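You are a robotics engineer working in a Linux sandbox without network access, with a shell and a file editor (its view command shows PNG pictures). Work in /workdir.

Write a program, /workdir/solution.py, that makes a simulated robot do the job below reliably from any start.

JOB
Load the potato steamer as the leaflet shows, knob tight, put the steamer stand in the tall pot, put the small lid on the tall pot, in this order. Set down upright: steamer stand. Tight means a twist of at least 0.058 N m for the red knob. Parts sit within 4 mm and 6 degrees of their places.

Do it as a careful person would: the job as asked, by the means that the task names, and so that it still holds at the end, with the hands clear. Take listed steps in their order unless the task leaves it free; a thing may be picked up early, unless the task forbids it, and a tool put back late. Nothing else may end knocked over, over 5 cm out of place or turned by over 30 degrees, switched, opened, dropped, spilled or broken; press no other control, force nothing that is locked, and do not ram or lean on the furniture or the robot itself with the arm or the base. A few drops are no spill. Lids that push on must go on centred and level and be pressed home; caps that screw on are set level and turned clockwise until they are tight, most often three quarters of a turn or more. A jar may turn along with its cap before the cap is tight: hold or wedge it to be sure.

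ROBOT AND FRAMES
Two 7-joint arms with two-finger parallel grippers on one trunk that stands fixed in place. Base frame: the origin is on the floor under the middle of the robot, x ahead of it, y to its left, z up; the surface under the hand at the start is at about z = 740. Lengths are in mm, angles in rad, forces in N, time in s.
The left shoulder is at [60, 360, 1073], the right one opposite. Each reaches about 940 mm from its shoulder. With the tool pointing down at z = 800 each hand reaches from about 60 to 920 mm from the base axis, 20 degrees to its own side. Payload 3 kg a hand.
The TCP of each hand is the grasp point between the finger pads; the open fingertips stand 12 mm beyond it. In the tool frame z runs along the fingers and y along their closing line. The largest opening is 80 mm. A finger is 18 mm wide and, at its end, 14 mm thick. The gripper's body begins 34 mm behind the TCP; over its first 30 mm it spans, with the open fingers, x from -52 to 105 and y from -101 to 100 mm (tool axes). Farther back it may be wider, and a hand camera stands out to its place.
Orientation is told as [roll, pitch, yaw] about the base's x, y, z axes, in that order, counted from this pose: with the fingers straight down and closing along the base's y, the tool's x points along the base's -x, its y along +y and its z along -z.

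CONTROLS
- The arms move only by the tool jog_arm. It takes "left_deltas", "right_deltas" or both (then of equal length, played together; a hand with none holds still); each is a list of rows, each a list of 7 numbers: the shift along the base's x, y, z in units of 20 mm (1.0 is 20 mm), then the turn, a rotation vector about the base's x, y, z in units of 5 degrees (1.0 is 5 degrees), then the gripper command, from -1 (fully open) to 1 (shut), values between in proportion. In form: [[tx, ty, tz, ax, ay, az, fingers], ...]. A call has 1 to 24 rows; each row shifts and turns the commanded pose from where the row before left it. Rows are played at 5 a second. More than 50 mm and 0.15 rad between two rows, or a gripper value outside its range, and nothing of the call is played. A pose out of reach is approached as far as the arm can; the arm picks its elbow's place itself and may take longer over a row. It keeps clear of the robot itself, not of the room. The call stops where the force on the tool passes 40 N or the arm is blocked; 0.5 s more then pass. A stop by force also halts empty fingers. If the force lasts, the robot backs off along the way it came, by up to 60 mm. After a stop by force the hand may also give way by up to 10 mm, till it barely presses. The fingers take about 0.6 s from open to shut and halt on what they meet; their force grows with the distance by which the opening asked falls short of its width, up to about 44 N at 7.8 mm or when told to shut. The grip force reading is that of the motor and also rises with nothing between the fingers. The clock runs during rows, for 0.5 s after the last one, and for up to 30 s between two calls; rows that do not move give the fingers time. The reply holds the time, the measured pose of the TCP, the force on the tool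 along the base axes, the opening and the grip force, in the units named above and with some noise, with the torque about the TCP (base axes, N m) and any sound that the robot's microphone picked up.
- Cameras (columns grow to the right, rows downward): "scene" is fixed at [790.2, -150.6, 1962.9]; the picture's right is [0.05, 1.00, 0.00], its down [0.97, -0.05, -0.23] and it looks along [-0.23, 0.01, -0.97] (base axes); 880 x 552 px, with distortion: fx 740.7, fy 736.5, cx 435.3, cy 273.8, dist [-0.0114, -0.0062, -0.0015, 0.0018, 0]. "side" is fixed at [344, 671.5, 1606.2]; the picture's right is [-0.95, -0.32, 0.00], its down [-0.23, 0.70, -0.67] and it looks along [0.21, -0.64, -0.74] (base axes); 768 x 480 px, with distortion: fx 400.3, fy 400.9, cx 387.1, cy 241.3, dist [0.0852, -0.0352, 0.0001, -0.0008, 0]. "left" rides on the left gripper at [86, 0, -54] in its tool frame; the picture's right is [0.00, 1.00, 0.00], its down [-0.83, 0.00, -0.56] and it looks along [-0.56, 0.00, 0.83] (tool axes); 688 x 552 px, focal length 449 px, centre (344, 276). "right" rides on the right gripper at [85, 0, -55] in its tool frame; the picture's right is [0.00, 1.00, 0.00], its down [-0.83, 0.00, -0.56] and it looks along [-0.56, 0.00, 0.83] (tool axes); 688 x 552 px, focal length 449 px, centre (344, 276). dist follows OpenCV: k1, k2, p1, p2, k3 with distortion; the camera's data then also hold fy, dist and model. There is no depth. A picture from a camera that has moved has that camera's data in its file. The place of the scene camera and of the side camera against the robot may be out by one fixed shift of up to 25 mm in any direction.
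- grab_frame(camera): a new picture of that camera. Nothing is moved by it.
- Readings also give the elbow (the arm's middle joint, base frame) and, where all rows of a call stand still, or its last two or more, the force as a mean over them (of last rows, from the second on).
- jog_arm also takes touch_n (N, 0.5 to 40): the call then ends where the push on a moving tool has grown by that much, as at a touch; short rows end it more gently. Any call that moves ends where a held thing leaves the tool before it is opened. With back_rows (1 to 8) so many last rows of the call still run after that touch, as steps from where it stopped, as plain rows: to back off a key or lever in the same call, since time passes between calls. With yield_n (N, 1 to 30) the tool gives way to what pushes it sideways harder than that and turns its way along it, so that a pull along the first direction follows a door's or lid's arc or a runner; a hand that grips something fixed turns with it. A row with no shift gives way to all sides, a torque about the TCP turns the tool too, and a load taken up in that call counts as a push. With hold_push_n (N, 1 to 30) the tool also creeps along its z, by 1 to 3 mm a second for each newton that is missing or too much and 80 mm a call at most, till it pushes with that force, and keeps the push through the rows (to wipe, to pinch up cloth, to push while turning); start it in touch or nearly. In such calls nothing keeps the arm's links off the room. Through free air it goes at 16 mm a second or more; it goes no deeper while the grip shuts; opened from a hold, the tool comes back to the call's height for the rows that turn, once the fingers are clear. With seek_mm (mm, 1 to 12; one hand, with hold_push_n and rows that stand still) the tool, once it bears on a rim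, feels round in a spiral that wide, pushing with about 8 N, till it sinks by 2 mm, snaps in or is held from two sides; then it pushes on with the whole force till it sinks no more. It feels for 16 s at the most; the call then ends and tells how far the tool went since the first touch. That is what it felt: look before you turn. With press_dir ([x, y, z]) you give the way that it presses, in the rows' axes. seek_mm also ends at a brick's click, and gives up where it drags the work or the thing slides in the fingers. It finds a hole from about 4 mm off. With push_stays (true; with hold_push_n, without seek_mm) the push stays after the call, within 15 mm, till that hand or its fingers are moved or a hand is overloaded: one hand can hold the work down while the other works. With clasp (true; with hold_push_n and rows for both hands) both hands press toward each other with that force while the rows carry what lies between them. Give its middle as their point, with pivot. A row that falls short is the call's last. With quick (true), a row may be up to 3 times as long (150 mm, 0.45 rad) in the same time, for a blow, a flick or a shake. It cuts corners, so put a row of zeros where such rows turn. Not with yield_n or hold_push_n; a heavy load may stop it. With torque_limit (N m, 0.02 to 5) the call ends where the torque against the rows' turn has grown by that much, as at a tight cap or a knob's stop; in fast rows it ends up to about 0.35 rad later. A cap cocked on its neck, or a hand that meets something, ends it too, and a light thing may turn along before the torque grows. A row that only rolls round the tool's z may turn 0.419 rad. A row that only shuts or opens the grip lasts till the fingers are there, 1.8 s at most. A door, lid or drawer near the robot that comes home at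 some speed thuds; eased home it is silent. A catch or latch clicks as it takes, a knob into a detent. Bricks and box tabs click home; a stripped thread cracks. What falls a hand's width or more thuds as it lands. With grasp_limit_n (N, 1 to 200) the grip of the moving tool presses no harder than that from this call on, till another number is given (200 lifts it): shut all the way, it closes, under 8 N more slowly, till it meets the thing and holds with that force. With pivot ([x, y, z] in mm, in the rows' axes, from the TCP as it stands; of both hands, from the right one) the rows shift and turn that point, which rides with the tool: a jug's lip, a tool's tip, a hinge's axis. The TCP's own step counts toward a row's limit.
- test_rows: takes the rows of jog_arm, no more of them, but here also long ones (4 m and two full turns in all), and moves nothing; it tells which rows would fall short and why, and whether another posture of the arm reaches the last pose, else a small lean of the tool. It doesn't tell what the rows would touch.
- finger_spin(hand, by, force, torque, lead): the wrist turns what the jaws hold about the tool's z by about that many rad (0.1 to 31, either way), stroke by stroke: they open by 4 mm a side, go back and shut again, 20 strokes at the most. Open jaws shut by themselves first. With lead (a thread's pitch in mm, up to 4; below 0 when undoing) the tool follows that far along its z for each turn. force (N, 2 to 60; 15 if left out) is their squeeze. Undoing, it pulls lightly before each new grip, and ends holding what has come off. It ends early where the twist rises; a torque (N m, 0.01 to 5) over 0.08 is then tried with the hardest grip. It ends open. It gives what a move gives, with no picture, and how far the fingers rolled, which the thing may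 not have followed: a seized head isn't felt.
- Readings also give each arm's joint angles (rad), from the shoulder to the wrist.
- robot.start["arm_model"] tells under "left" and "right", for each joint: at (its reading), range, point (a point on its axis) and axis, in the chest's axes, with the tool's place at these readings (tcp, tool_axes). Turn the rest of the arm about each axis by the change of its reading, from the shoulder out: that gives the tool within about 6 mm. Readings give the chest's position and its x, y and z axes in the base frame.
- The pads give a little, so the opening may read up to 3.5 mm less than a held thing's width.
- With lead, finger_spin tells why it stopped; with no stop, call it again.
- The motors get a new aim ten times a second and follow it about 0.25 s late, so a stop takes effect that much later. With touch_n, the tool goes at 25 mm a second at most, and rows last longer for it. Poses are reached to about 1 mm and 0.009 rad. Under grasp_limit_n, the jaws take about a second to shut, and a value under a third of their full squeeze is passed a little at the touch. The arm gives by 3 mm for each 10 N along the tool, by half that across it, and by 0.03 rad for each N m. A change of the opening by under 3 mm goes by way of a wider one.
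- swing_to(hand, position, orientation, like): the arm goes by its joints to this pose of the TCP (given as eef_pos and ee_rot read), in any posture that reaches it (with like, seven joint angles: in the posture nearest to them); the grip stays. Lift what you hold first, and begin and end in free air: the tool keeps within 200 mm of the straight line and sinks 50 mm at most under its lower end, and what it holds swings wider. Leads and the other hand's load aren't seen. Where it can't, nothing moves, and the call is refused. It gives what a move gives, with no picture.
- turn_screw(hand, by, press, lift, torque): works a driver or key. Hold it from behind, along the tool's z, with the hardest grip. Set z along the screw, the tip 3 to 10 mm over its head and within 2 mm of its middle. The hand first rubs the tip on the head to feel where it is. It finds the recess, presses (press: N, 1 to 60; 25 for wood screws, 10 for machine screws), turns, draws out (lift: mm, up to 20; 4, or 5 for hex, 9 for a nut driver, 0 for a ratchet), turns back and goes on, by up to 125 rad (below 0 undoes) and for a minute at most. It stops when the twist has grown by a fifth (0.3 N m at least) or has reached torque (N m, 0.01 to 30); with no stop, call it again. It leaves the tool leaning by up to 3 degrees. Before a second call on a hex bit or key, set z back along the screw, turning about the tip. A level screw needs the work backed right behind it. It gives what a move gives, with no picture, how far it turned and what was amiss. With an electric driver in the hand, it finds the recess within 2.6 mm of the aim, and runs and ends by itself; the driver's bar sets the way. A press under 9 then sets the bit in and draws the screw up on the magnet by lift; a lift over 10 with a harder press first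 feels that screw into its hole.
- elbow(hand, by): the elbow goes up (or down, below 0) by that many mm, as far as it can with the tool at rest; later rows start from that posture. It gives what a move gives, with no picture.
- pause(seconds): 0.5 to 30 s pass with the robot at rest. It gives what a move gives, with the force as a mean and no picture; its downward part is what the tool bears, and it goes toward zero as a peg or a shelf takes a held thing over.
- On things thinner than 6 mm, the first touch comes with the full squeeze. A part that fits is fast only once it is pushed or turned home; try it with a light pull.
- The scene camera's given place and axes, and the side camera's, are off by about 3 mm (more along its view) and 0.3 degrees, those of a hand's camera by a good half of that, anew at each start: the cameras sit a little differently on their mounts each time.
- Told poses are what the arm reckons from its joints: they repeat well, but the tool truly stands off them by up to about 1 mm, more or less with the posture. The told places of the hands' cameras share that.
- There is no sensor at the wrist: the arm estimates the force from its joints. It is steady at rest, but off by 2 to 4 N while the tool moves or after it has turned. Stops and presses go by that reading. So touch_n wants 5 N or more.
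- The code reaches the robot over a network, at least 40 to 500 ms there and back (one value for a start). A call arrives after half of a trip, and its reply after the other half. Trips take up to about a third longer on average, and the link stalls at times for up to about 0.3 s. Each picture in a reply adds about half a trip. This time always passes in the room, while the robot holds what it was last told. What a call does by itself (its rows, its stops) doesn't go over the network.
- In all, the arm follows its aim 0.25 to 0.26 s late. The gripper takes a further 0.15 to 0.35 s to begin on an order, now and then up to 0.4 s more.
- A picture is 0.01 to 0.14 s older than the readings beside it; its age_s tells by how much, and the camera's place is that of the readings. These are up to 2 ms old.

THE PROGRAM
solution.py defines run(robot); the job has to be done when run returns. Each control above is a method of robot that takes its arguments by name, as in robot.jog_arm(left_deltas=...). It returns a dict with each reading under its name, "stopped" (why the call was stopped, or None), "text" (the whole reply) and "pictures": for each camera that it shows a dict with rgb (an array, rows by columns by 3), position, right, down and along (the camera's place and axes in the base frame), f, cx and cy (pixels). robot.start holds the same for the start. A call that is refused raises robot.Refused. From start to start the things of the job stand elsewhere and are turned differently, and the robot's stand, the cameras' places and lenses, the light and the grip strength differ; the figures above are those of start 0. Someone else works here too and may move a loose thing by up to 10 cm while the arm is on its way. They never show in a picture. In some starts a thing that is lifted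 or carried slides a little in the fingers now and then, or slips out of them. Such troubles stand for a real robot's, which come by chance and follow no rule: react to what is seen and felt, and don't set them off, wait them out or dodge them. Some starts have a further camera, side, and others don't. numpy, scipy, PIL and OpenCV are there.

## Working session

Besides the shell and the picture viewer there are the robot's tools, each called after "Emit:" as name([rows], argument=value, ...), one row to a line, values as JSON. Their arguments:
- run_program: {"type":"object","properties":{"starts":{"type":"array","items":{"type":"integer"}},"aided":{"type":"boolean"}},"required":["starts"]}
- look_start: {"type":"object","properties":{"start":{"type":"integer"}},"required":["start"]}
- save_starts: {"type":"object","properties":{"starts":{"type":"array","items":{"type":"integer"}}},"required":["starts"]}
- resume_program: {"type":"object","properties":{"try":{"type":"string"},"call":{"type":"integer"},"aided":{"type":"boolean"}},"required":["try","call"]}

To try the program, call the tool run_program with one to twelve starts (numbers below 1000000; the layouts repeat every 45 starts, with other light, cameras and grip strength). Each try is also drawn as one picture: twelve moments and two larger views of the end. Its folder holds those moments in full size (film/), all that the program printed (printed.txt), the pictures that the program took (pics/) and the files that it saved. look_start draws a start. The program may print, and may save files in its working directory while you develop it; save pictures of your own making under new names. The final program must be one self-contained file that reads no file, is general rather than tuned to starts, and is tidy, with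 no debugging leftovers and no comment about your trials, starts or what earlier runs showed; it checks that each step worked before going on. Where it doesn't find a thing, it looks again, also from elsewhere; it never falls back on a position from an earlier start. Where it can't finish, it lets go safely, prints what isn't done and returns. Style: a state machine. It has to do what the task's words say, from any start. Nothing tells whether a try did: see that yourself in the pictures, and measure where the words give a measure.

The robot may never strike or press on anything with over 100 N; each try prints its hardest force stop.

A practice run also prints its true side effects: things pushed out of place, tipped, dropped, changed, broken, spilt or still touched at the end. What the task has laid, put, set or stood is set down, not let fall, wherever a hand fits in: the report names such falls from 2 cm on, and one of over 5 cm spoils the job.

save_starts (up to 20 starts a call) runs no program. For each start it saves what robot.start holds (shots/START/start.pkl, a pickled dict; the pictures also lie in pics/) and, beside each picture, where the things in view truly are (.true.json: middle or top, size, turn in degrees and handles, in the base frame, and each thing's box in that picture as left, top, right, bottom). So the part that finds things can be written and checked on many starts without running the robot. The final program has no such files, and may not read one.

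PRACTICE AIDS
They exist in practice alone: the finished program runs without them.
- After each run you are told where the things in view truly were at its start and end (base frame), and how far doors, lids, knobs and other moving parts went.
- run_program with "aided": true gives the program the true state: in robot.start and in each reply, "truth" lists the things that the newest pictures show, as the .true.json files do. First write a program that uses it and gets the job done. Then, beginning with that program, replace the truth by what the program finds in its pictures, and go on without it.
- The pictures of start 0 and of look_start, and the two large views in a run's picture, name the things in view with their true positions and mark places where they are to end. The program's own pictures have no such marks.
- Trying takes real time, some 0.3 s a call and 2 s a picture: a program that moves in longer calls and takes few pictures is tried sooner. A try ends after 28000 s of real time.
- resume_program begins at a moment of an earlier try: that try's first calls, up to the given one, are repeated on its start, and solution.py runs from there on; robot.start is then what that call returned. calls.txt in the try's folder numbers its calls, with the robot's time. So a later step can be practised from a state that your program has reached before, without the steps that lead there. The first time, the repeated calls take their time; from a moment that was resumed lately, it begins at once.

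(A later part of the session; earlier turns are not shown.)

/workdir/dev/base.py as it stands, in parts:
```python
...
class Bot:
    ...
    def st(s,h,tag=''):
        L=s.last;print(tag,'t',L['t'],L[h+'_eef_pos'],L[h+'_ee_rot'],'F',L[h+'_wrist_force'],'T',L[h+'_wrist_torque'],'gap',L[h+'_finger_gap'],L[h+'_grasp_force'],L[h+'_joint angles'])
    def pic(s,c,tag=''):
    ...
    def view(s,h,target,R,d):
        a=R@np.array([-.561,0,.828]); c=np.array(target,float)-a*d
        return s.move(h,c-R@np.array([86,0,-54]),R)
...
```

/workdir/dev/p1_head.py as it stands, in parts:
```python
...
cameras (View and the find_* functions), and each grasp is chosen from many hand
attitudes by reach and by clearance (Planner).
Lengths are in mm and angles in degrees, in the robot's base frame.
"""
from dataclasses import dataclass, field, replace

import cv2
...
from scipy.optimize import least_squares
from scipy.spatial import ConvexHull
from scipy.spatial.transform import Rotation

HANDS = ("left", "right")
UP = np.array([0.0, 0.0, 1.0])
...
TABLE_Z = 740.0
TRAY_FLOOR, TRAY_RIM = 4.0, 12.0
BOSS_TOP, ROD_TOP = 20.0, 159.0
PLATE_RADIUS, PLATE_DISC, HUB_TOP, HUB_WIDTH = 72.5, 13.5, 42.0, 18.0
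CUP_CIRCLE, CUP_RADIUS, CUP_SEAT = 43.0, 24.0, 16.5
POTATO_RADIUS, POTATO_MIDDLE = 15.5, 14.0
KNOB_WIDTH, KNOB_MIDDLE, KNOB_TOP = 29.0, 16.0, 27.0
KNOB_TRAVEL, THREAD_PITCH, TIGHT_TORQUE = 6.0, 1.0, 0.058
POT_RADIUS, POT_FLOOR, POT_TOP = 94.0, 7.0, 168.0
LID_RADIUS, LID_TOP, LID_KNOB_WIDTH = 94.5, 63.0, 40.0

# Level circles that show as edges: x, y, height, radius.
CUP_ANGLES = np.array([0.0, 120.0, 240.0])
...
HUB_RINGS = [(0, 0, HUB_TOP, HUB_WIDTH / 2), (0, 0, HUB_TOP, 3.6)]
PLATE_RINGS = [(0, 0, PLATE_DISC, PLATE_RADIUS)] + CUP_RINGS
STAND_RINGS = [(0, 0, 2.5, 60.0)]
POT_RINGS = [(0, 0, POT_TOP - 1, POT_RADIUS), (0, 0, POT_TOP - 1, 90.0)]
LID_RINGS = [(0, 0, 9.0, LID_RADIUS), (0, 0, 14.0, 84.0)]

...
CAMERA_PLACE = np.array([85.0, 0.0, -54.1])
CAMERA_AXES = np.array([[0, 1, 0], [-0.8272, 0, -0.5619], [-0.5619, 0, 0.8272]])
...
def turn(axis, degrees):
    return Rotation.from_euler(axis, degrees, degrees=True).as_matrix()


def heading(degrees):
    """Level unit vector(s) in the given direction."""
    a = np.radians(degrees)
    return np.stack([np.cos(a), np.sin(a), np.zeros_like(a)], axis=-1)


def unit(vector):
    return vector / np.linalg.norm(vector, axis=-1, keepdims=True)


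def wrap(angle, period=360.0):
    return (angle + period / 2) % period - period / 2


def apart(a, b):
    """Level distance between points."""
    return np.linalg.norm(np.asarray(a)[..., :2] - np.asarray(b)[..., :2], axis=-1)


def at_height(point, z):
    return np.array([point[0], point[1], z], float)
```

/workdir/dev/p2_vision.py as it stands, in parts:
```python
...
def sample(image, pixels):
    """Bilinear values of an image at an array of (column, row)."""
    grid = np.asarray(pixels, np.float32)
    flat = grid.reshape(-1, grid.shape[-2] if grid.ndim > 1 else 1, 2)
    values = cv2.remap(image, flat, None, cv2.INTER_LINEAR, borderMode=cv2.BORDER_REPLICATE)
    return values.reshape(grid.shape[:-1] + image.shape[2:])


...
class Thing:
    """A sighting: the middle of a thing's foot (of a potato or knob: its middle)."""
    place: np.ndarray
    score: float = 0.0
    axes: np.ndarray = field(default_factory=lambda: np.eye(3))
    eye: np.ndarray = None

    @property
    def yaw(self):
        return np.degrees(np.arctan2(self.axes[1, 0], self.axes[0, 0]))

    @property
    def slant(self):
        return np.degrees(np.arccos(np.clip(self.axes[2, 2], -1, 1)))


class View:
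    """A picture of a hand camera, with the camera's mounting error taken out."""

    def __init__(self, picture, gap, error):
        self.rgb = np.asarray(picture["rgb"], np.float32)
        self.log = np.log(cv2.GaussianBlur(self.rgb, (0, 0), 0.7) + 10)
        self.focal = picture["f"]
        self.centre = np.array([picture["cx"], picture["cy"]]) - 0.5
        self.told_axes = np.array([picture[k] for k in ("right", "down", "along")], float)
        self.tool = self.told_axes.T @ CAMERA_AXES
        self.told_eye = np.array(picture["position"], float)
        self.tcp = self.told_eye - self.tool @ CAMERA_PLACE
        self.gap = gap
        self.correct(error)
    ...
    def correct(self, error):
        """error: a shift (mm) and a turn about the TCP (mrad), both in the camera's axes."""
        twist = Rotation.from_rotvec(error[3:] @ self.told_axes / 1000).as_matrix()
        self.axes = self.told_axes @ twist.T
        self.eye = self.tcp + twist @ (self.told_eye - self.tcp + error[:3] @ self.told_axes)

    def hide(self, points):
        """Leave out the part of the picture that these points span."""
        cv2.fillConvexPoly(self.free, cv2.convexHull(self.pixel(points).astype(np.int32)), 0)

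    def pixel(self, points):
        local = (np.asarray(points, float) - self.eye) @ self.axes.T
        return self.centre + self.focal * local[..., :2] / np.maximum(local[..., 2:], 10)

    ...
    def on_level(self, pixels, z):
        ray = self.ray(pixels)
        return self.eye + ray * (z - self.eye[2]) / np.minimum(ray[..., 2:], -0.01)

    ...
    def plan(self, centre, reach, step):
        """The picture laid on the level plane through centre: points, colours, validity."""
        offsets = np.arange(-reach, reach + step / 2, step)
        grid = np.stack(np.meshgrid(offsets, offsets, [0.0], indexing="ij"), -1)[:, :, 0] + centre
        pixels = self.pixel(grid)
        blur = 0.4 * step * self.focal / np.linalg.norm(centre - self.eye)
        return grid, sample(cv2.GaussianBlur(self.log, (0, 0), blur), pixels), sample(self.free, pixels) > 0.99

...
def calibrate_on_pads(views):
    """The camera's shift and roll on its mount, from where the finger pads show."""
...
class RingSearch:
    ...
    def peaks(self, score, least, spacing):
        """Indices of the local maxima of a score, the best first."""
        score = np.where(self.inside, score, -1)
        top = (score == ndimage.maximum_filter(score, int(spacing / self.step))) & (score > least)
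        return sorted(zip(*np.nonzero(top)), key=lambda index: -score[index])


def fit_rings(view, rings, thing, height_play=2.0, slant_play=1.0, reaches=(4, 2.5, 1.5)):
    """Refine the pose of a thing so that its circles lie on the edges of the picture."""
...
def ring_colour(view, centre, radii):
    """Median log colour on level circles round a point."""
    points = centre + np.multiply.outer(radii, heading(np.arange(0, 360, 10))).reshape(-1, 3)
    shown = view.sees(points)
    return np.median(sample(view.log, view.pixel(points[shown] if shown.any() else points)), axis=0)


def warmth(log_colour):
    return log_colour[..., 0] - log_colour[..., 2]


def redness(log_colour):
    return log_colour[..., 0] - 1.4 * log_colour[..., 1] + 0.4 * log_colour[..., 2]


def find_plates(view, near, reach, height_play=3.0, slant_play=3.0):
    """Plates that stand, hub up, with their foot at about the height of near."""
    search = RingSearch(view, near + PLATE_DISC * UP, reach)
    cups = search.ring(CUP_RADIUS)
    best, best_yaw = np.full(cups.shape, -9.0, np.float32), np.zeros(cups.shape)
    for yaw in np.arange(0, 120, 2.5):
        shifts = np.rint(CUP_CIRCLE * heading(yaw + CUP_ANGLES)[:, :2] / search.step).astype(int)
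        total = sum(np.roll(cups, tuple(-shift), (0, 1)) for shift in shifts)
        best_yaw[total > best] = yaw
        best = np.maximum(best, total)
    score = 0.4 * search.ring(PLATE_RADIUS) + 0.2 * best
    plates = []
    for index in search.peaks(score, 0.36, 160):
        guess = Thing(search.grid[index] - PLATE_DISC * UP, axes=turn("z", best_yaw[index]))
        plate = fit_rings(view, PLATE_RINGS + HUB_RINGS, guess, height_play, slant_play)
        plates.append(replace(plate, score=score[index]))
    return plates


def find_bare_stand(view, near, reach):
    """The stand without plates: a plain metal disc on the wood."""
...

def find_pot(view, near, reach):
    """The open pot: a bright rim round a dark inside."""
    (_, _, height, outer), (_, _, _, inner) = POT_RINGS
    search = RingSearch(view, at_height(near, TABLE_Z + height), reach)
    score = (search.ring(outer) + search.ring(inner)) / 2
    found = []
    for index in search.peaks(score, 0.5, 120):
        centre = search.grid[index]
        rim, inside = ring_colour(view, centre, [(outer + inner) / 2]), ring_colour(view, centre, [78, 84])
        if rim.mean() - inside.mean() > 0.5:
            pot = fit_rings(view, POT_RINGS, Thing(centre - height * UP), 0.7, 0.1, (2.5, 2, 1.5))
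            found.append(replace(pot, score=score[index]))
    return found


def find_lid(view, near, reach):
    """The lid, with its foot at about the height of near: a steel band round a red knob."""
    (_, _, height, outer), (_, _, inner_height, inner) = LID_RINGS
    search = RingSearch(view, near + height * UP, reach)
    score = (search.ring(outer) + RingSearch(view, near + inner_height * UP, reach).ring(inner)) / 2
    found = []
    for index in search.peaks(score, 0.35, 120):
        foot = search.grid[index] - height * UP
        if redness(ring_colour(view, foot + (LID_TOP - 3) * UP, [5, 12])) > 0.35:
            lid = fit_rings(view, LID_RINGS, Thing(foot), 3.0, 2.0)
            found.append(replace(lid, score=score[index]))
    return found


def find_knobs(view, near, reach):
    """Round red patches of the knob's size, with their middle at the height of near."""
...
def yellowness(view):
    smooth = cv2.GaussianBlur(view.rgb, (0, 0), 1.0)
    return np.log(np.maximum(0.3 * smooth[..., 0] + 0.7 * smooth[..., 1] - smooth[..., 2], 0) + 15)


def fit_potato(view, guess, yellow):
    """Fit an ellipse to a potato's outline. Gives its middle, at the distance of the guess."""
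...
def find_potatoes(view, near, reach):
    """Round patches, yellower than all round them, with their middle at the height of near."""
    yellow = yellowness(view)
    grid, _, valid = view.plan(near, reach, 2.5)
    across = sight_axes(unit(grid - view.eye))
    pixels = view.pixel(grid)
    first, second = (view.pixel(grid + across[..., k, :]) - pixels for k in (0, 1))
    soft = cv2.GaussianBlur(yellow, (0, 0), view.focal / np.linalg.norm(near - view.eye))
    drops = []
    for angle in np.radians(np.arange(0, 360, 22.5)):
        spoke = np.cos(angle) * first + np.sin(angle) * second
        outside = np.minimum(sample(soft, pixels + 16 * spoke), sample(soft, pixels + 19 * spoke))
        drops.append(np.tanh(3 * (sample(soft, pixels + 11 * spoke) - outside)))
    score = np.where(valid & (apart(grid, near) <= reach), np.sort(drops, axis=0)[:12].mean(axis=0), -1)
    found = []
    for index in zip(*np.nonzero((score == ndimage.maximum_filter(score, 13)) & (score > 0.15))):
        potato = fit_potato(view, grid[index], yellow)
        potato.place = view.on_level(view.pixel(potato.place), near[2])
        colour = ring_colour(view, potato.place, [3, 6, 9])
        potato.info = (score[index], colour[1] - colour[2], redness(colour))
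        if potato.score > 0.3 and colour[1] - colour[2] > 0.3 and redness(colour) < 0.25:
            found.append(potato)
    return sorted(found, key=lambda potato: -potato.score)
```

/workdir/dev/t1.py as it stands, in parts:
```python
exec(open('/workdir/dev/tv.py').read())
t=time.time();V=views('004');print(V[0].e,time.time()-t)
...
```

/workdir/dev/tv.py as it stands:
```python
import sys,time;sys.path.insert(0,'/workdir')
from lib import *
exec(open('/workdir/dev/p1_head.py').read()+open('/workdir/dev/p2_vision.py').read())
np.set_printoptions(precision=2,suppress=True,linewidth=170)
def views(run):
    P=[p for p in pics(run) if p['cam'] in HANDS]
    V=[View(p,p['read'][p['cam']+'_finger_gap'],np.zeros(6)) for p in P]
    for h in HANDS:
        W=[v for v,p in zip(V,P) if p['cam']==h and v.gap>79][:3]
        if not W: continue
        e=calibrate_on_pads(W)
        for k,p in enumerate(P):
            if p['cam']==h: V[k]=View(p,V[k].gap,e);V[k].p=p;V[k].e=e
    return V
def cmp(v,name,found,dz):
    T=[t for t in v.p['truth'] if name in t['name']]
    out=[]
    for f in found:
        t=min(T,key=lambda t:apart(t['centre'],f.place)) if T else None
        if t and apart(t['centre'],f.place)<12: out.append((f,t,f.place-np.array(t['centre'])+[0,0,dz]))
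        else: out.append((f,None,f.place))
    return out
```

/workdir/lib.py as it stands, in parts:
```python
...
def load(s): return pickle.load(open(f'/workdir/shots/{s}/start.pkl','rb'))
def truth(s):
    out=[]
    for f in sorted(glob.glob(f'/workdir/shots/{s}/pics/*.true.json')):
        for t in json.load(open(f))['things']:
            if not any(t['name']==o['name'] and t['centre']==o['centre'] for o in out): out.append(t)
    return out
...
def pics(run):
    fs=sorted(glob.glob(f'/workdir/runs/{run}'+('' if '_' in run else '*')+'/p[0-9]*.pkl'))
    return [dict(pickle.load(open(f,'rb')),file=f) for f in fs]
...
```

```bash
cd /workdir && python3 - <<'E'
import re
p=open('dev/p1_head.py').read()
p=p.replace("from dataclasses import dataclass, field, replace\n","from collections import Counter\nfrom dataclasses import dataclass, field, replace\nfrom enum import Enum\nfrom itertools import product\n")
p=p.replace("from scipy.spatial import ConvexHull\n","")
p=p.replace("attitudes by reach and by clearance (Planner).","attitudes by reach and by clearance (the plan_* functions).")
p=p.replace("POT_RADIUS, POT_FLOOR, POT_TOP = 94.0, 7.0, 168.0\nLID_RADIUS, LID_TOP, LID_KNOB_WIDTH = 94.5, 63.0, 40.0",
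"POT_RADIUS, POT_FLOOR, POT_TOP = 94.0, 7.0, 168.0\nHANDLE_REACH, HANDLE_HEIGHT = 126.0, 146.0\nLID_RADIUS, LID_SINK, LID_KNOB_MIDDLE, LID_KNOB_WIDTH = 97.4, 6.0, 57.0, 39.0\nTIERS = 3")
p=p.replace("POT_RINGS = [(0, 0, POT_TOP - 1, POT_RADIUS), (0, 0, POT_TOP - 1, 90.0)]\nLID_RINGS = [(0, 0, 9.0, LID_RADIUS), (0, 0, 14.0, 84.0)]",
"POT_RINGS = [(0, 0, POT_TOP, POT_RADIUS), (0, 0, POT_TOP, 91.0)]\nLID_RINGS = [(0, 0, 4.5, LID_RADIUS), (0, 0, 13.5, 85.0)]")
p=p.rstrip()+'''


def dot(a, b):
    return (a * b).sum(axis=-1, keepdims=True)


def tier_foot(tier):
    """Height of a plate's foot over the stand's foot; the lowest tier is 1."""
    return BOSS_TOP + (tier - 1) * HUB_TOP


class Setback(Exception):
    """A step did not go as it should have."""


'''
open('dev/p1_head.py','w').write(p)
v=open('dev/p2_vision.py').read()
v=v.replace("def find_plates(view, near, reach, height_play=3.0, slant_play=3.0):","def find_plates(view, near, reach, least=0.5, play=3.0):")
v=v.replace("search.peaks(score, 0.36, 160)","search.peaks(score, least, 160)").replace("guess, height_play, slant_play)\n        plates","guess, play, play)\n        plates")
v=v.replace('''def find_pot(view''','''def find_stand(view, near, reach, tiers):
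    """The stand with so many plates on it; it has the yaw of its top plate."""
    if not tiers:
        return find_bare_stand(view, near, reach)
    top = near + tier_foot(tiers) * UP
    return [replace(plate, place=at_height(plate.place, near[2]))
            for plate in find_plates(view, top, reach, 0.33, 0.7) if abs(plate.place[2] - top[2]) < 7]


def find_pot(view''')
v=v.replace('''            found.append(replace(pot, score=score[index]))
''','''            yaws = np.arange(0, 180, 5.0)
            bars = pot.place + HANDLE_HEIGHT * UP + HANDLE_REACH * heading(yaws[:, None] + (-10, 0, 10, 170, 180, 190))
            yaw = yaws[np.argmax(redness(sample(view.log, view.pixel(bars))).mean(axis=1))]
            found.append(replace(pot, score=score[index], axes=turn("z", yaw)))
''').replace('"""The open pot: a bright rim round a dark inside."""','"""The open pot: a bright rim round a dark inside. Its yaw is that of the handles."""')
v=v.replace("foot + (LID_TOP - 3) * UP","foot + LID_KNOB_MIDDLE * UP")
v=v.replace("        potato.info = (score[index], colour[1] - colour[2], redness(colour))\n","").replace("potato.score > 0.3 and","potato.score > 0.62 and")
v=v.rstrip()+'''


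def read_cups(view, stand, tiers):
    """For each cup of the top plate: its seat, and the potato in it or None."""
    foot = stand.place + tier_foot(tiers) * UP
    metal = ring_colour(view, foot + PLATE_DISC * UP, [PLATE_RADIUS - 4])
    yellow = yellowness(view)
    cups = []
    for seat in foot + CUP_SEAT * UP + CUP_CIRCLE * heading(stand.yaw + CUP_ANGLES):
        potato = None
        if warmth(ring_colour(view, seat, [4, 8, 11])) - warmth(metal) > 0.4:
            potato = fit_potato(view, fit_potato(view, seat, yellow).place, yellow)
            potato.place = view.on_level(view.pixel(potato.place), seat[2])
        cups.append((seat, potato))
    return cups


def wood_warmth(view):
    """The warmth of colour that parts the wooden table from the trays."""
    levels = (np.clip(warmth(view.log), -0.2, 1.2) * 150 + 30).astype(np.uint8)
    return cv2.threshold(levels, 0, 1, cv2.THRESH_OTSU)[0] / 150 - 0.2


def read_ground(view, middle, wood):
    """Height of the ground under a small thing, and posts round it where a tray's rim may be."""
    grid, colour, valid = view.plan(at_height(middle, TABLE_Z + TRAY_RIM), 60, 3.0)
    aside = np.linalg.norm(np.cross(unit(grid - view.eye), middle - view.eye), axis=-1)
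    tray = warmth(colour) < wood
    valid &= aside > POTATO_RADIUS + 3
    close = valid & (aside < POTATO_RADIUS + 8)
    on_tray = 2 * (tray & close).sum() > close.sum()
    other = ndimage.binary_opening(valid & (tray != on_tray))
    rim = grid[other & ~ndimage.binary_erosion(other) & (apart(grid, middle) < 52)]
    return TABLE_Z + on_tray * TRAY_FLOOR, np.insert(rim, 2, 5.0 if on_tray else 2.0, axis=1)


'''
v=v.replace("    eye: np.ndarray = None\n","    eye: np.ndarray = None\n    rims: np.ndarray = ()\n")
open('dev/p2_vision.py','w').write(v)
E
cat > dev/p3_plan.py <<'E'
# -------------------------------------------------------------------- planning
# A pose is [x, y, z, roll, tilt, yaw]; its yaw runs on past half a turn, as the wrist does.
# An obstacle is an upright post: x, y, radius, top. The hand is a set of balls: x, y, z, radius.

SIDE = {"left": 1, "right": -1}
SHOULDER = {hand: np.array([60.0, 360.0 * side, 1073.0]) for hand, side in SIDE.items()}
UPPER_ARM, FOREARM, FOREARM_KINK, WRIST_OFFSET, HAND_LENGTH = 326.6, 392.8, 12.1, 88.0, 207.0
SPIN_MIDDLE, SPIN_LIMIT = -45.0, 164.0
BARRED = 100.0
FAR = 1e4

HAND_BALLS = np.array([
    *product((-10, 10), range(-90, 91, 12), (-44, -66, -90), [10]),
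    *product((-42, -30), (-11, 0, 11), (-68, -85), [10]),
    *product((89, 105), (-5, 5), (-68, -82), [10]),
    *((x, y, 0.44 * x - 128, 8) for x in range(30, 86, 9) for y in (-5, 5)),
    *product([0], [0], (-140, -180), [46]),
], float)


def finger_balls(opening):
    """The room that the fingers sweep between this opening and a held thing."""
    return np.array([(x, side * y, z, 5.0)
                     for side, x, (z, back) in product((-1, 1), (-4, 4), ((7, 9), (-4, 12), (-16, 18), (-28, 24)))
                     for y in np.linspace(18, opening / 2 + back, 3)])


def tool_axes(poses):
    return turn("xyz", poses[..., 3:]) * (-1, 1, -1)


def pose_at(point, tilt, yaw, place_in_tool=(0, 0, 0)):
    """Pose(s) with the given attitude that have the point at a place in the tool's axes."""
    poses = np.stack(np.broadcast_arrays(*point, 0.0, tilt, yaw), axis=-1).astype(float)
    poses[..., :3] -= tool_axes(poses) @ place_in_tool
    return poses


def raised(poses, by):
    return poses + (0, 0, by, 0, 0, 0)


def bearing(hand, points):
    span = points[..., :3] - SHOULDER[hand]
    return np.degrees(np.arctan2(span[..., 1], span[..., 0]))


def excess(value, easy, limit):
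    """A cost: nothing up to the easy value, 1 at the limit, barred beyond it."""
    share = np.maximum((value - easy) / (limit - easy), 0)
    return share ** 2 + BARRED * (share > 1)


def posture(hand, poses):
    """The arm's strain in each pose, with its elbow up, and the middles of its wrist's balls."""
    axes = tool_axes(poses)
    back, fingers = -axes[..., 0], axes[..., 2]
    root = poses[:, :3] - HAND_LENGTH * fingers
    forearm = heading(bearing(hand, root))
    for _ in range(6):
        across = unit(forearm - dot(forearm, fingers) * fingers)
        wrist = root - WRIST_OFFSET * across
        span = wrist - SHOULDER[hand]
        reach = np.linalg.norm(span, axis=1, keepdims=True)
        corner = np.arccos(np.clip((FOREARM ** 2 + reach ** 2 - UPPER_ARM ** 2) / (2 * FOREARM * reach), -1, 1))
        pitch = np.arcsin(span[:, 2:] / reach) - corner - np.radians(FOREARM_KINK)
        outward = heading(bearing(hand, wrist))
        forearm = outward * np.cos(pitch) + UP * np.sin(pitch)
    hinge = unit(np.cross(forearm, fingers))
    bend = np.degrees(np.arccos(np.clip(dot(forearm, fingers), -1, 1)))
    roll = np.degrees(np.arccos(np.clip(dot(hinge, np.cross(UP, outward)), -1, 1)))
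    about = poses[:, 5:] - bearing(hand, wrist)[:, None]
    spin = SIDE[hand] * (about + wrap(np.degrees(np.arctan2(dot(back, hinge), dot(back, across))) - about))
    strain = (excess(reach, 660, 712) + excess(reach, 310, 230) + excess(bend, 55, 18) + excess(bend, 140, 172)
              + excess(roll, 45, 105) + excess(abs(spin - SPIN_MIDDLE), SPIN_LIMIT - 45, SPIN_LIMIT - 10))
    return strain[:, 0], np.stack([wrist, wrist - 70 * hinge, wrist - 110 * forearm], axis=1)


def crowding(middles, radii, posts):
    """For each post and pose: 0 if all balls are well clear of it, 1 at a touch, more inside."""
    middles = middles.astype(np.float32)
    shares = [np.zeros(len(middles))]
    for x, y, radius, top in posts:
        beside = np.maximum(np.hypot(middles[..., 0] - x, middles[..., 1] - y) - radius, 0)
        gap = np.hypot(beside, np.maximum(middles[..., 2] - top, 0)) - radii
        shares.append(np.maximum(1 - gap / (4 + 0.8 * radii), 0).max(axis=1))
    return np.array(shares)


@dataclass
class Spot:
    """Where the hand takes or leaves a thing: the point lies at a depth along the fingers."""
    point: np.ndarray
    depth: float
    opening: float
    posts: np.ndarray
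    rims: np.ndarray = ()

    def pose(self, tilt, yaw):
        return pose_at(self.point, tilt, yaw, (0, 0, self.depth))

    def costs(self, hand, tilt, yaws):
        poses = self.pose(tilt, yaws)
        strain, wrist = posture(hand, poses)
        cost = np.maximum(strain, posture(hand, raised(poses, 150))[0]) + excess(-SIDE[hand] * self.point[1], 0, 260)
        usable = cost < BARRED
        if usable.any():
            balls = np.vstack([finger_balls(self.opening), HAND_BALLS])
            middles = poses[usable, None, :3] + balls[:, :3] @ tool_axes(poses[usable]).transpose(0, 2, 1)
            middles, radii = np.hstack([middles, wrist[usable]]), np.r_[balls[:, 3], 60, 50, 60]
            posts = self.posts[apart(self.posts, self.point) - self.posts[:, 2] < 350]
            shares = crowding(middles, radii, posts)
            cost[usable] += 3 * excess(shares, 0, 1.1).sum(axis=0) + 2 * crowding(middles, radii, self.rims).max(axis=0) ** 2
        return cost


@dataclass
class Plan:
    cost: float
    hand: str
    tilt: float
    take_yaw: float
    leave_yaw: float


def plan_transfer(source, target, tilts, starts, twist=0.0, period=10):
    """The best hand and attitudes to take a thing and to leave it, turned by twist (mod period).

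    tilts: the favourite first. starts: the present pose of each hand that may be used.
    """
    steps = np.arange(-260, 261, 10)
    turns = steps[None, :] - steps[:, None]
    turning = 0.002 * abs(turns + twist) + BARRED * (turns % period != 0)
    plans = []
    for (hand, start), tilt in product(starts.items(), tilts):
        stay = (apart(start, source.point) < 30) & (abs(start[4] - tilt) < 2) & (abs(start[5] - steps) < 2)
        taking = source.costs(hand, tilt, steps) + 0.001 * abs(steps - start[5]) - 0.4 * stay
        total = taking[:, None] + target.costs(hand, tilt, steps + twist) + turning + 0.01 * abs(tilt - tilts[0])
        take, leave = np.unravel_index(np.argmin(total), total.shape)
        plans.append(Plan(total[take, leave], hand, tilt, steps[take], steps[leave] + twist))
    return min(plans, key=lambda plan: plan.cost)


def plan_look(hand, start, point, distance):
    """A pose near the present attitude whose camera looks steeply down at the point."""
    tilts, yaws = np.array(list(product((30, 20, 10, 0, -10), start[5] + np.arange(-180, 181, 15)))).T
    poses = pose_at(point, tilts, yaws, CAMERA_PLACE + distance * unit(CAMERA_AXES[2] - 0.07 * CAMERA_AXES[1]))
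    return poses[np.argmin(posture(hand, poses)[0] + 0.005 * abs(yaws - start[5]) - 0.03 * tilts)]


def plan_way(hand, start, goal, height):
    """Up, across at a safe height and down; with upright fingers between where that is easier."""
    first, last = raised(start, max(height - start[2], 0)), raised(goal, max(height - goal[2], 0))
    direct = np.linspace(first, last, 13)
    upright = direct * 1.0
    upright[:, 4] = np.interp(np.arange(13), (0, 4, 8, 12), (first[4], 0, 0, last[4]))
    if posture(hand, direct)[0].max() > posture(hand, upright)[0].max() + 0.3:
        return [*upright[::4], goal]
    return [first, last, goal]


class Scene:
    """What is known of the things on the table."""

    def __init__(self):
        self.stand = self.knob = self.pot = self.lid = None
        self.plates, self.potatoes, self.empty_cups = [], [], []
        self.tiers = 0
        self.back, self.wall = 590.0, -520.0

    def widen(self):
        """The leaflet stands behind the farthest part, and the wall beyond the pot."""
        for things, room in (([self.stand], 150), (self.plates, 85), (self.potatoes + [self.knob], 30)):
            self.back = max([self.back] + [thing.place[0] + room for thing in things if thing])
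        if self.pot:
            self.wall = min(self.wall, self.pot.place[1] - 140)

    def posts(self, without=None, tiers=None):
        tiers = tiers or self.tiers
        stack = [(3, ROD_TOP), (HUB_WIDTH / 2, tier_foot(tiers + 1)), (PLATE_RADIUS, max(tier_foot(tiers) + 9, 3))]
        shapes = [
            ([self.stand], stack),
            (self.plates, [(PLATE_RADIUS, PLATE_DISC + 3), (HUB_WIDTH / 2, HUB_TOP)]),
            (self.potatoes + [self.knob], [(POTATO_RADIUS + 1, 12)]),
            ([self.pot], [(POT_RADIUS, POT_TOP)]),
            ([self.lid], [(LID_RADIUS, 12), (75, 30), (LID_KNOB_WIDTH / 2, LID_KNOB_MIDDLE + 6)]),
        ]
        posts = [(*thing.place[:2], radius, thing.place[2] + top)
                 for things, shape in shapes for thing in things if thing and thing is not without
                 for radius, top in shape]
        if self.pot and self.pot is not without:
            corners = self.pot.place + (HANDLE_REACH - 10) * heading(self.pot.yaw + np.array([-9, 9, 171, 189]))
            posts += [(x, y, 19, z + HANDLE_HEIGHT + 5) for x, y, z in corners]
        posts += [(self.back + 0.64 * (top - 20) + FAR, 0, FAR, TABLE_Z + top) for top in range(20, 261, 40)]
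        posts += [(500, self.wall - FAR, FAR, FAR)]
        return np.array(posts)


# ---------------------------------------------------------------------- moving

WIDE_OPEN = 80.0
TRAVEL_Z = 955.0


class Arms:
    """Both arms, with their grippers and cameras."""

    def __init__(self, robot):
        self.robot = robot
        self.readings = dict(robot.start)
        self.opening = dict.fromkeys(HANDS, WIDE_OPEN)
        self.held_width = dict.fromkeys(HANDS, 0.0)
        self.camera_error = dict.fromkeys(HANDS, np.zeros(6))

    def gap(self, hand):
        return self.readings[hand + "_finger_gap"]

    def pose(self, hand):
        pose = np.r_[self.readings[hand + "_eef_pos"], np.degrees(self.readings[hand + "_ee_rot"])]
        about = bearing(hand, pose) + SIDE[hand] * np.degrees(self.readings[hand + "_joint angles"][6])
        pose[5] = about + wrap(pose[5] - about)
        return pose

    def look(self, hand):
        picture = self.robot.grab_frame(camera=hand)["pictures"][hand]
        return View(picture, self.gap(hand), self.camera_error[hand])

    def row(self, hand, shift=(0, 0, 0), spin=(0, 0, 0)):
        return np.r_[np.divide(shift, 20), np.divide(spin, 5), 1 - self.opening[hand] / 40].round(4).tolist()

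    def rows(self, hand, way, stride=45.0):
        """Rows that lead through these poses, by at most a stride each."""
        rows, here = [], self.pose(hand)
        for goal in way:
            count = max(np.linalg.norm((goal - here)[:3]) / stride, np.linalg.norm((goal - here)[3:]) / 8)
            for there in np.linspace(here, goal, int(np.ceil(count)) + 1)[1:]:
                spin = Rotation.from_matrix(tool_axes(there) @ tool_axes(here).T).as_rotvec(degrees=True)
                rows.append(self.row(hand, (there - here)[:3], spin))
                here = there
        return rows

    def play(self, rows, **options):
        """Play rows, given for each hand. Tells whether a touch that was asked for ended them."""
        count = max(map(len, rows.values()))
        rows = {hand: own + [self.row(hand)] * (count - len(own)) for hand, own in rows.items()}
        for first in range(0, count, 24):
            reply = self.robot.jog_arm(**{hand + "_deltas": own[first:first + 24] for hand, own in rows.items()}, **options)
            self.readings.update(reply)
            for hand in HANDS:
                if self.gap(hand) < 0.6 * self.held_width[hand] - 1:
                    self.held_width[hand] = 0.0
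                    raise Setback("the thing slipped out of the fingers")
            if reply["stopped"]:
                if "touch_n" in options and "as was asked" in reply["stopped"]:
                    return True
                raise Setback(reply["stopped"])
        return False

    def move(self, ways, stride=45.0):
        """Lead each named hand through its poses, and make sure that it got there."""
        self.play({hand: self.rows(hand, way, stride) for hand, way in ways.items()})
        for hand, way in ways.items():
            miss = self.pose(hand) - way[-1]
            if np.linalg.norm(miss[:3]) > 12 or abs(miss[3:]).max() > 4:
                raise Setback(f"the {hand} hand fell short of its pose")

    def travel(self, hand, goal, height=TRAVEL_Z, stride=45.0):
        here = self.pose(hand)
        near = apart(here, goal) < 12 and abs(here - goal)[3:].max() < 6
        self.move({hand: [goal] if near else plan_way(hand, here, goal, height)}, stride)

    def feel(self, hand, goal, force=8.0, stride=4.0):
        """Go slowly towards a pose until something is touched."""
        return self.play({hand: self.rows(hand, [goal], stride)}, touch_n=force)

    def grip(self, hand, width, force=200.0):
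        self.opening[hand] = 0.0
        self.play({hand: [self.row(hand)] * 2}, grasp_limit_n=force)
        if abs(self.gap(hand) - width) > 0.2 * width:
            raise Setback(f"the fingers shut to {self.gap(hand):.0f} mm, not {width:.0f} mm")
        self.held_width[hand] = width

    def let_go(self, hand, opening, height=0.0):
        """Open the fingers, then rise to a height."""
        self.opening[hand], self.held_width[hand] = opening, 0.0
        here = self.pose(hand)
        self.play({hand: [self.row(hand)] * 2 + self.rows(hand, [raised(here, max(height - here[2], 0))])})


E
cat > /tmp/a.py <<'E'
exec(open('/workdir/dev/tv.py').read()+open('/workdir/dev/p3_plan.py').read().replace("    strain = (excess(reach","    global DBG;DBG=np.c_[roll,bend,spin,reach]\n    strain = (excess(reach"))
for p in pics('004')[:12]+pics('003')[7:]:
    class R: start=p['read']
    a=Arms(R);h=p['cam'];q=np.degrees(p['read'][h+'_joint angles']);P=a.pose(h);s=posture(h,P[None])[0]
    print(h[0],P.round(),q.round(),DBG[0].round(),s.round(2))
E
python3 /tmp/a.py; grep -h -A3 "as was asked" runs/005_start1/printed.txt | head -5 | cut -c1-250
```

```text
l [ 500.  415. 1002.    0.   34.    0.] [ -2.   8.  -4. 117.  -3.  89.  -5.] [  3.  89.  -5. 509.] [0.]
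l [434. 415. 877.   0.  -0.  -0.] [ -3.  -6.  -6. 160.  -1.  25.  -8.] [  0.  25.  -9. 289.] [0.72]
l [456. 389. 876.  -0.   0.  80.] [ -6.  -3.   2. 157.   1.  26.  75.] [  1.  26.  75. 309.] [0.62]
l [456. 440. 876.   0.  -0. -80.] [ -4.  -2.  -8. 156.   0.  26. -91.] [  1.  26. -92. 316.] [0.62]
l [ 484.  424.  877.   -0.    0. -160.] [  -2.    1.   -6.  151.   -0.   27. -168.] [   0.   27. -168.  340.] [0.58]
l [461. 374. 873.  -0.  34. -90.] [  6.   3.   1. 150. -51.  45. -40.] [ 51.  45. -40. 348.] [0.08]
l [460. 415. 829.  -0.  40. -70.] [  5.  15.  -1. 142. -47.  53. -27.] [ 47.  53. -27. 389.] [0.]
l [460. 415. 778.   0.  40. -70.] [  6.  23.  -2. 139. -50.  49. -22.] [ 51.  49. -21. 404.] [0.03]
l [ 460.  415. 1000.    0.   40.  -70.] [  6.  -8.   1. 141. -37.  72. -43.] [ 37.  72. -44. 395.] [0.]
r [ 495.  -40. 1021.    1.  -72.   79.] [  28.   -2.   -3.  142.  105.   54. -139.] [ 105.   54. -139.  389.] [101.01]
r [ 562. -103.  945.   -0.  -48.   80.] [  24.   10.   -4.  132.   80.   41. -125.] [  80.   41. -125.  439.] [0.48]
l [680.  97. 945.   0.  40.  20.] [ 13.  57.   6.  49.  19. 106.  37.] [ 23. 107.  36. 706.] [0.79]
l [433.  46. 826.   0.   0.   0.] [ 21.  18.  17. 139. -12.  24.  49.] [  0.  24.  40. 402.] [0.71]
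l [368.  46. 840.  -0. -25.   0.] [ 52.   9. -10. 149. -79.  15. 119.] [ 78.  17. 122. 360.] [203.26]
r [ 645. -190.  931.   -0.    0.    0.] [ 10.  20.   7. 113.  -3.  47.  18.] [  0.  47.  16. 526.] [0.05]
r [ 527. -470. 1091.    0.   15.    0.] [ -3.  -4.  -8. 118.  -4.  81. -11.] [  3.  80. -12. 506.] [0.]
r [ 480.  -38. 1141.    1.  -56.   90.] [  39.  -15.  -12.  135.   66.   51. -104.] [  68.   54. -105.  424.] [0.15]
STOP jog_arm stopped in row 5 (left hand): the force on the tool changed by as much as was asked; the commanded pose now lies on the row's line, as far along as the tool got
down t 99.7 [590.9, 106.4, 786.6] [-0.003, -0.347, -1.222] F [0.8, 1.0, 3.2] T [-0.05, 0.2, -0.01] gap 29.2 12.6 [-0.742, 1.164, 1.07, 2.075, -1.375, 0.607, -0.07]
down [('stand', [591.0, 64.0, 819.0], 17.0, 0, [740.0, 899.0]), ('plate', [592.0, 64.0, 781.0], 0.0, 2, [757.0, 806.0]), ('otato', [591.0, 106.0, 783.0], 116.0, 0, [769.0, 797.0])]
rel [('stand', [591.0, 64.0, 819.0], 17.0, 0, [740.0, 899.0]), ('plate', [591.0, 64.0, 781.0], 2.0, 2, [757.0, 806.0]), ('otato', [590.0, 107.0, 775.0], 118.0, 2, [760.0, 790.0])]
--Traceback (most recent call last):
  File "/tmp/a.py", line 4, in <module>
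    a=Arms(R);h=p['cam'];q=np.degrees(p['read'][h+'_joint angles']);P=a.pose(h);s=posture(h,P[None])[0]
                                      ~~~~~~~~~^^^^^^^^^^^^^^^^^^^
KeyError: 'side_joint angles'
```

```bash
cd /workdir && python3 - <<'E'
p=open('dev/p3_plan.py').read()
a=p.index("@dataclass\nclass Spot:");b=p.index("class Scene:")
p=p[:a]+'''def pose_costs(hand, poses, posts, opening=WIDE_OPEN, rims=()):
    """What each pose costs in strain and in nearness to obstacles."""
    cost, wrist = posture(hand, poses)
    usable = cost < BARRED
    if usable.any():
        balls = np.vstack([finger_balls(opening), HAND_BALLS])
        middles = poses[usable, None, :3] + balls[:, :3] @ tool_axes(poses[usable]).transpose(0, 2, 1)
        middles, radii = np.hstack([middles, wrist[usable]]), np.r_[balls[:, 3], WRIST_RADII]
        near = apart(posts[:, None], poses).min(axis=1) - posts[:, 2] < 300
        cost[usable] += 3 * excess(crowding(middles, radii, posts[near]), 0, 1.1).sum(axis=0)
        cost[usable] += 2 * crowding(middles, radii, rims).max(axis=0) ** 2
    return cost


@dataclass
class Spot:
    """Where the hand takes or leaves a thing: the point lies at a depth along the fingers."""
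    point: np.ndarray
    depth: float
    opening: float
    posts: np.ndarray
    rims: np.ndarray = ()

    def pose(self, tilt, yaw):
        return pose_at(self.point, tilt, yaw, (0, 0, self.depth))

    def costs(self, hand, tilt, yaws):
        poses = self.pose(tilt, yaws)
        return (pose_costs(hand, poses, self.posts, self.opening, self.rims) + posture(hand, raised(poses, 170))[0]
                + excess(-SIDE[hand] * self.point[1], 0, 260))


@dataclass
class Plan:
    cost: float
    hand: str
    take: np.ndarray
    leave: np.ndarray
    opening: float


def plan_transfer(source, target, tilts, starts, twist=0.0, period=10):
    """The best hand and poses to take a thing and to leave it, turned by twist (mod period).

    tilts: the favourite first. starts: the present pose of each hand that may be used.
    """
    yaws = np.arange(-260, 261, 10)
    turns = yaws[None, :] - yaws[:, None]
    turning = 0.002 * abs(turns + twist) + BARRED * (turns % period != 0)
    plans = []
    for (hand, start), tilt in product(starts.items(), tilts):
        stay = (apart(start, source.point) < 30) & (abs(start[4] - tilt) < 2) & (abs(start[5] - yaws) < 2)
        taking = source.costs(hand, tilt, yaws) + 0.001 * abs(yaws - start[5]) - 0.4 * stay
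        total = taking[:, None] + target.costs(hand, tilt, yaws + twist) + turning + 0.02 * abs(tilt - tilts[0])
        take, leave = np.unravel_index(np.argmin(total), total.shape)
        plans.append(Plan(total[take, leave], hand, source.pose(tilt, yaws[take]),
                          target.pose(tilt, yaws[leave] + twist), source.opening))
    return min(plans, key=lambda plan: plan.cost)


def plan_look(hand, yaw, point, distance, posts):
    """A pose of about that yaw whose camera looks steeply down at the point."""
    tilts, yaws = np.array(list(product((30, 20, 10, 0, -10), yaw + np.arange(-180, 181, 15)))).T
    poses = pose_at(point, tilts, yaws, CAMERA_PLACE + distance * unit(CAMERA_AXES[2] - 0.07 * CAMERA_AXES[1]))
    return poses[np.argmin(pose_costs(hand, poses, posts) + 0.01 * abs(yaws - yaw) - 0.03 * tilts)]


def plan_way(hand, start, goal, height, posts):
    """Up, across at a safe height and down; with upright fingers between where that is easier."""
    first, last = raised(start, max(height - start[2], 0)), raised(goal, max(height - goal[2], 0))
    direct = np.linspace(first, last, 13)
    upright = direct.copy()
    upright[:, 4] = np.interp(np.arange(13), (0, 4, 8, 12), (first[4], 0, 0, last[4]))
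    if pose_costs(hand, direct, posts).sum() > pose_costs(hand, upright, posts).sum() + 3:
        return [*upright[::4], goal]
    return [first, last, goal]


'''+p[b:]
p=p.replace("BARRED = 100.0\n","WRIST_RADII = (60.0, 50.0, 60.0)\nWIDE_OPEN = 80.0\nBARRED = 100.0\n").replace("\nWIDE_OPEN = 80.0\nTRAVEL_Z","\nTRAVEL_Z")
p=p.replace("    def __init__(self, robot):\n        self.robot = robot\n","    def __init__(self, robot, scene):\n        self.robot, self.scene = robot, scene\n")
p=p.replace("plan_way(hand, here, goal, height)}","plan_way(hand, here, goal, height, self.scene.posts())}")
p=p.replace('''            reply = self.robot.jog_arm(**{hand + "_deltas": own[first:first + 24] for hand, own in rows.items()}, **options)
''','''            deltas = {hand + "_deltas": own[first:first + 24] for hand, own in rows.items()}
            reply = self.robot.jog_arm(**deltas, **options)
''')
p=p.replace("for there in np.linspace(here, goal, int(np.ceil(count)) + 1)[1:]:","for there in np.linspace(here, goal, int(np.ceil(count - 1e-6)) + 1)[1:]:")
open('dev/p3_plan.py','w').write(p)
E
cat > dev/p4_job.py <<'E'
# --------------------------------------------------------------------- the job

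PARK = {"left": np.array([350.0, 380, 1130, 0, 0, 0]), "right": np.array([350.0, -330, 1130, 0, 0, 0])}
# Lookouts: how far short of the leaflet, y of the left and of the right hand, tilt.
LOOKOUTS = [(130, 280, -290, 28), (150, 300, -280, 24), (130, 90, -360, 20), (300, 450, -100, 28), (330, 80, -360, 34)]
LOOKOUT_Z = 1130.0
PLATE_CARRY_Z, LID_CARRY_Z, STAND_CARRY_Z = 1000.0, 1020.0, 1105.0
HUB_GRIP = HUB_TOP - 4.0
ROD_ROOM = 97.0
POTATO_DEPTH, POTATO_OPENING, POTATO_FORCE = 7.5, 50.0, 25.0
KNOB_DEPTH, KNOB_OPENING = 6.0, 46.0
STROKE_ROWS, STROKE_STEP = 12, 23.5
PLACE_TOLERANCE = 3.5
MOST_SETBACKS, MOST_STEPS = 5, 200


class State(Enum):
    """Each state is run by the method of Job that has its name."""
    SURVEY = "look over the table"
    CALIBRATE = "true up the cameras"
    INSPECT_STAND = "check what is on the stand"
    TAKE_PLATE = "take a plate"
    THREAD_PLATE = "put the plate on the rod"
    TAKE_POTATO = "take a potato"
    SEAT_POTATO = "put the potato in a cup"
    FREE_KNOB = "move the knob to where it can be gripped from above"
    TAKE_KNOB = "take the knob"
    SET_KNOB = "set the knob on the rod"
    TIGHTEN_KNOB = "tighten the knob"
    TAKE_STAND = "take the stand"
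    LOWER_STAND = "put the stand in the pot"
    INSPECT_POT = "check the stand in the pot"
    TAKE_LID = "take the lid"
    SET_LID = "put the lid on the pot"
    INSPECT_LID = "check the lid on the pot"
    RECOVER = "put back what is held and rise"
    FINISH = "take the hands away"


def first_of(sightings, name):
    if not sightings:
        raise Setback(f"the {name} is not where it was expected")
    return sightings[0]


def distinct(sightings, spacing):
    """The best sighting of each thing, the best first."""
    kept = []
    for thing in sorted(sightings, key=lambda thing: -thing.score):
        if all(apart(thing.place, other.place) > spacing for other in kept):
            kept.append(thing)
    return kept


def drum(foot, radius, heights, axes=np.eye(3)):
    """Points that span a cylinder."""
    return np.vstack([foot + (radius * heading(np.arange(0, 360, 15)) + height * UP) @ axes.T for height in heights])


class Job:
    def __init__(self, robot):
        self.robot = robot
        self.scene = Scene()
        self.arms = Arms(robot, self.scene)
        self.hand = "left"
        self.plan = None
        self.held = None
        self.wood = {}
        self.calibrated = False
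        self.knob_turned = 0.0
        self.knob_set = self.knob_tight = self.stand_in_pot = self.lid_on = False
        self.setbacks = Counter()

    def run(self):
        state = State.SURVEY
        for _ in range(MOST_STEPS):
            if state is State.FINISH or self.setbacks[self.progress()] > MOST_SETBACKS:
                break
            state = self.step(state)
        if state is not State.FINISH:
            self.step(State.RECOVER)
        self.step(State.FINISH)

    def step(self, state):
        try:
            return getattr(self, state.name.lower())()
        except (Setback, self.robot.Refused) as trouble:
            print(f"Could not {state.value}: {trouble}.")
            self.setbacks[self.progress()] += 1
            return State.RECOVER

    def potatoes_left(self):
        return len(CUP_ANGLES) * (TIERS - self.scene.tiers) + len(self.scene.empty_cups)

    def progress(self):
        return self.scene.tiers, self.potatoes_left(), self.knob_tight, self.stand_in_pot

    # ------------------------------------------------------------ shared moves

    def starts(self, hands=HANDS):
        return {hand: self.arms.pose(hand) for hand in hands}

    def park(self, hand):
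        if apart(self.arms.pose(hand), PARK[hand]) > 20:
            self.arms.travel(hand, PARK[hand])

    def use(self, hand):
        """Work with this hand from now on, with the other one out of its way."""
        self.hand = hand
        self.park(HANDS[hand == "left"])

    def look_at(self, point, distance, yaw=None):
        yaw = self.arms.pose(self.hand)[5] if yaw is None else yaw
        self.arms.travel(self.hand, plan_look(self.hand, yaw, point, distance, self.scene.posts()))
        return self.arms.look(self.hand)

    def take(self, thing, name, plan_for, find, hover, width, force=200.0):
        """Go over a thing, look at it again from close by, and grip it."""
        plan = plan_for(thing)
        for _ in range(4):
            if plan.cost >= BARRED:
                raise Setback(f"the hand does not fit at the {name}")
            self.use(plan.hand)
            self.arms.opening[self.hand] = plan.opening
            self.arms.travel(self.hand, raised(plan.take, hover))
            vars(thing).update(vars(first_of(find(self.arms.look(self.hand), thing.place, 20), name)))
            before, plan = plan, plan_for(thing)
            if plan.cost < BARRED and plan.hand == before.hand and np.allclose(plan.take[3:], before.take[3:]):
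                break
        else:
            raise Setback(f"the looks at the {name} disagree")
        self.plan = plan
        self.arms.move({self.hand: [raised(plan.take, 40), raised(plan.take, 22)]})
        if self.arms.feel(self.hand, plan.take, stride=5) and self.arms.pose(self.hand)[2] > plan.take[2] + 2:
            raise Setback(f"the fingers met something beside the {name}")
        self.arms.grip(self.hand, width, force)
        pose = self.arms.pose(self.hand)
        self.held = thing.seen_from(pose[:3], tool_axes(pose))

    def lower(self, pose, slow_from, beyond, force=8.0):
        """Bring the held thing down to a pose, slowly at the end. Gives the height left over."""
        self.arms.move({self.hand: [raised(pose, slow_from + 15), raised(pose, slow_from)]})
        self.arms.feel(self.hand, raised(pose, -beyond), force)
        return self.arms.pose(self.hand)[2] - pose[2]

    def let_go(self, height=TRAVEL_Z):
        self.arms.let_go(self.hand, self.plan.opening, height)

    def on_ground(self, find, middle):
        """Wraps a finder of small things so that it also tells their height and the rims round them."""
        def find_with_ground(view, near, reach):
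            things = find(view, near, reach)
            for thing in things:
                ground, thing.rims = read_ground(view, thing.place, self.wood[self.hand])
                thing.place = view.on_level(view.pixel(thing.place), ground + middle)
            return things
        return find_with_ground

    def confirm_stand(self, view):
        """Make sure that the stand is where it was, and note how it stands now."""
        scene = self.scene
        seen = first_of(find_stand(view, scene.stand.place, 12, scene.tiers), "stand")
        twist = wrap(seen.yaw - scene.stand.yaw, 120)
        if scene.empty_cups and abs(twist) > 15:
            raise Setback("the stand has turned")
        scene.stand = replace(seen, axes=turn("z", scene.stand.yaw + twist))

    # ----------------------------------------------------------------- looking

    def survey(self):
        scene, views = self.scene, []
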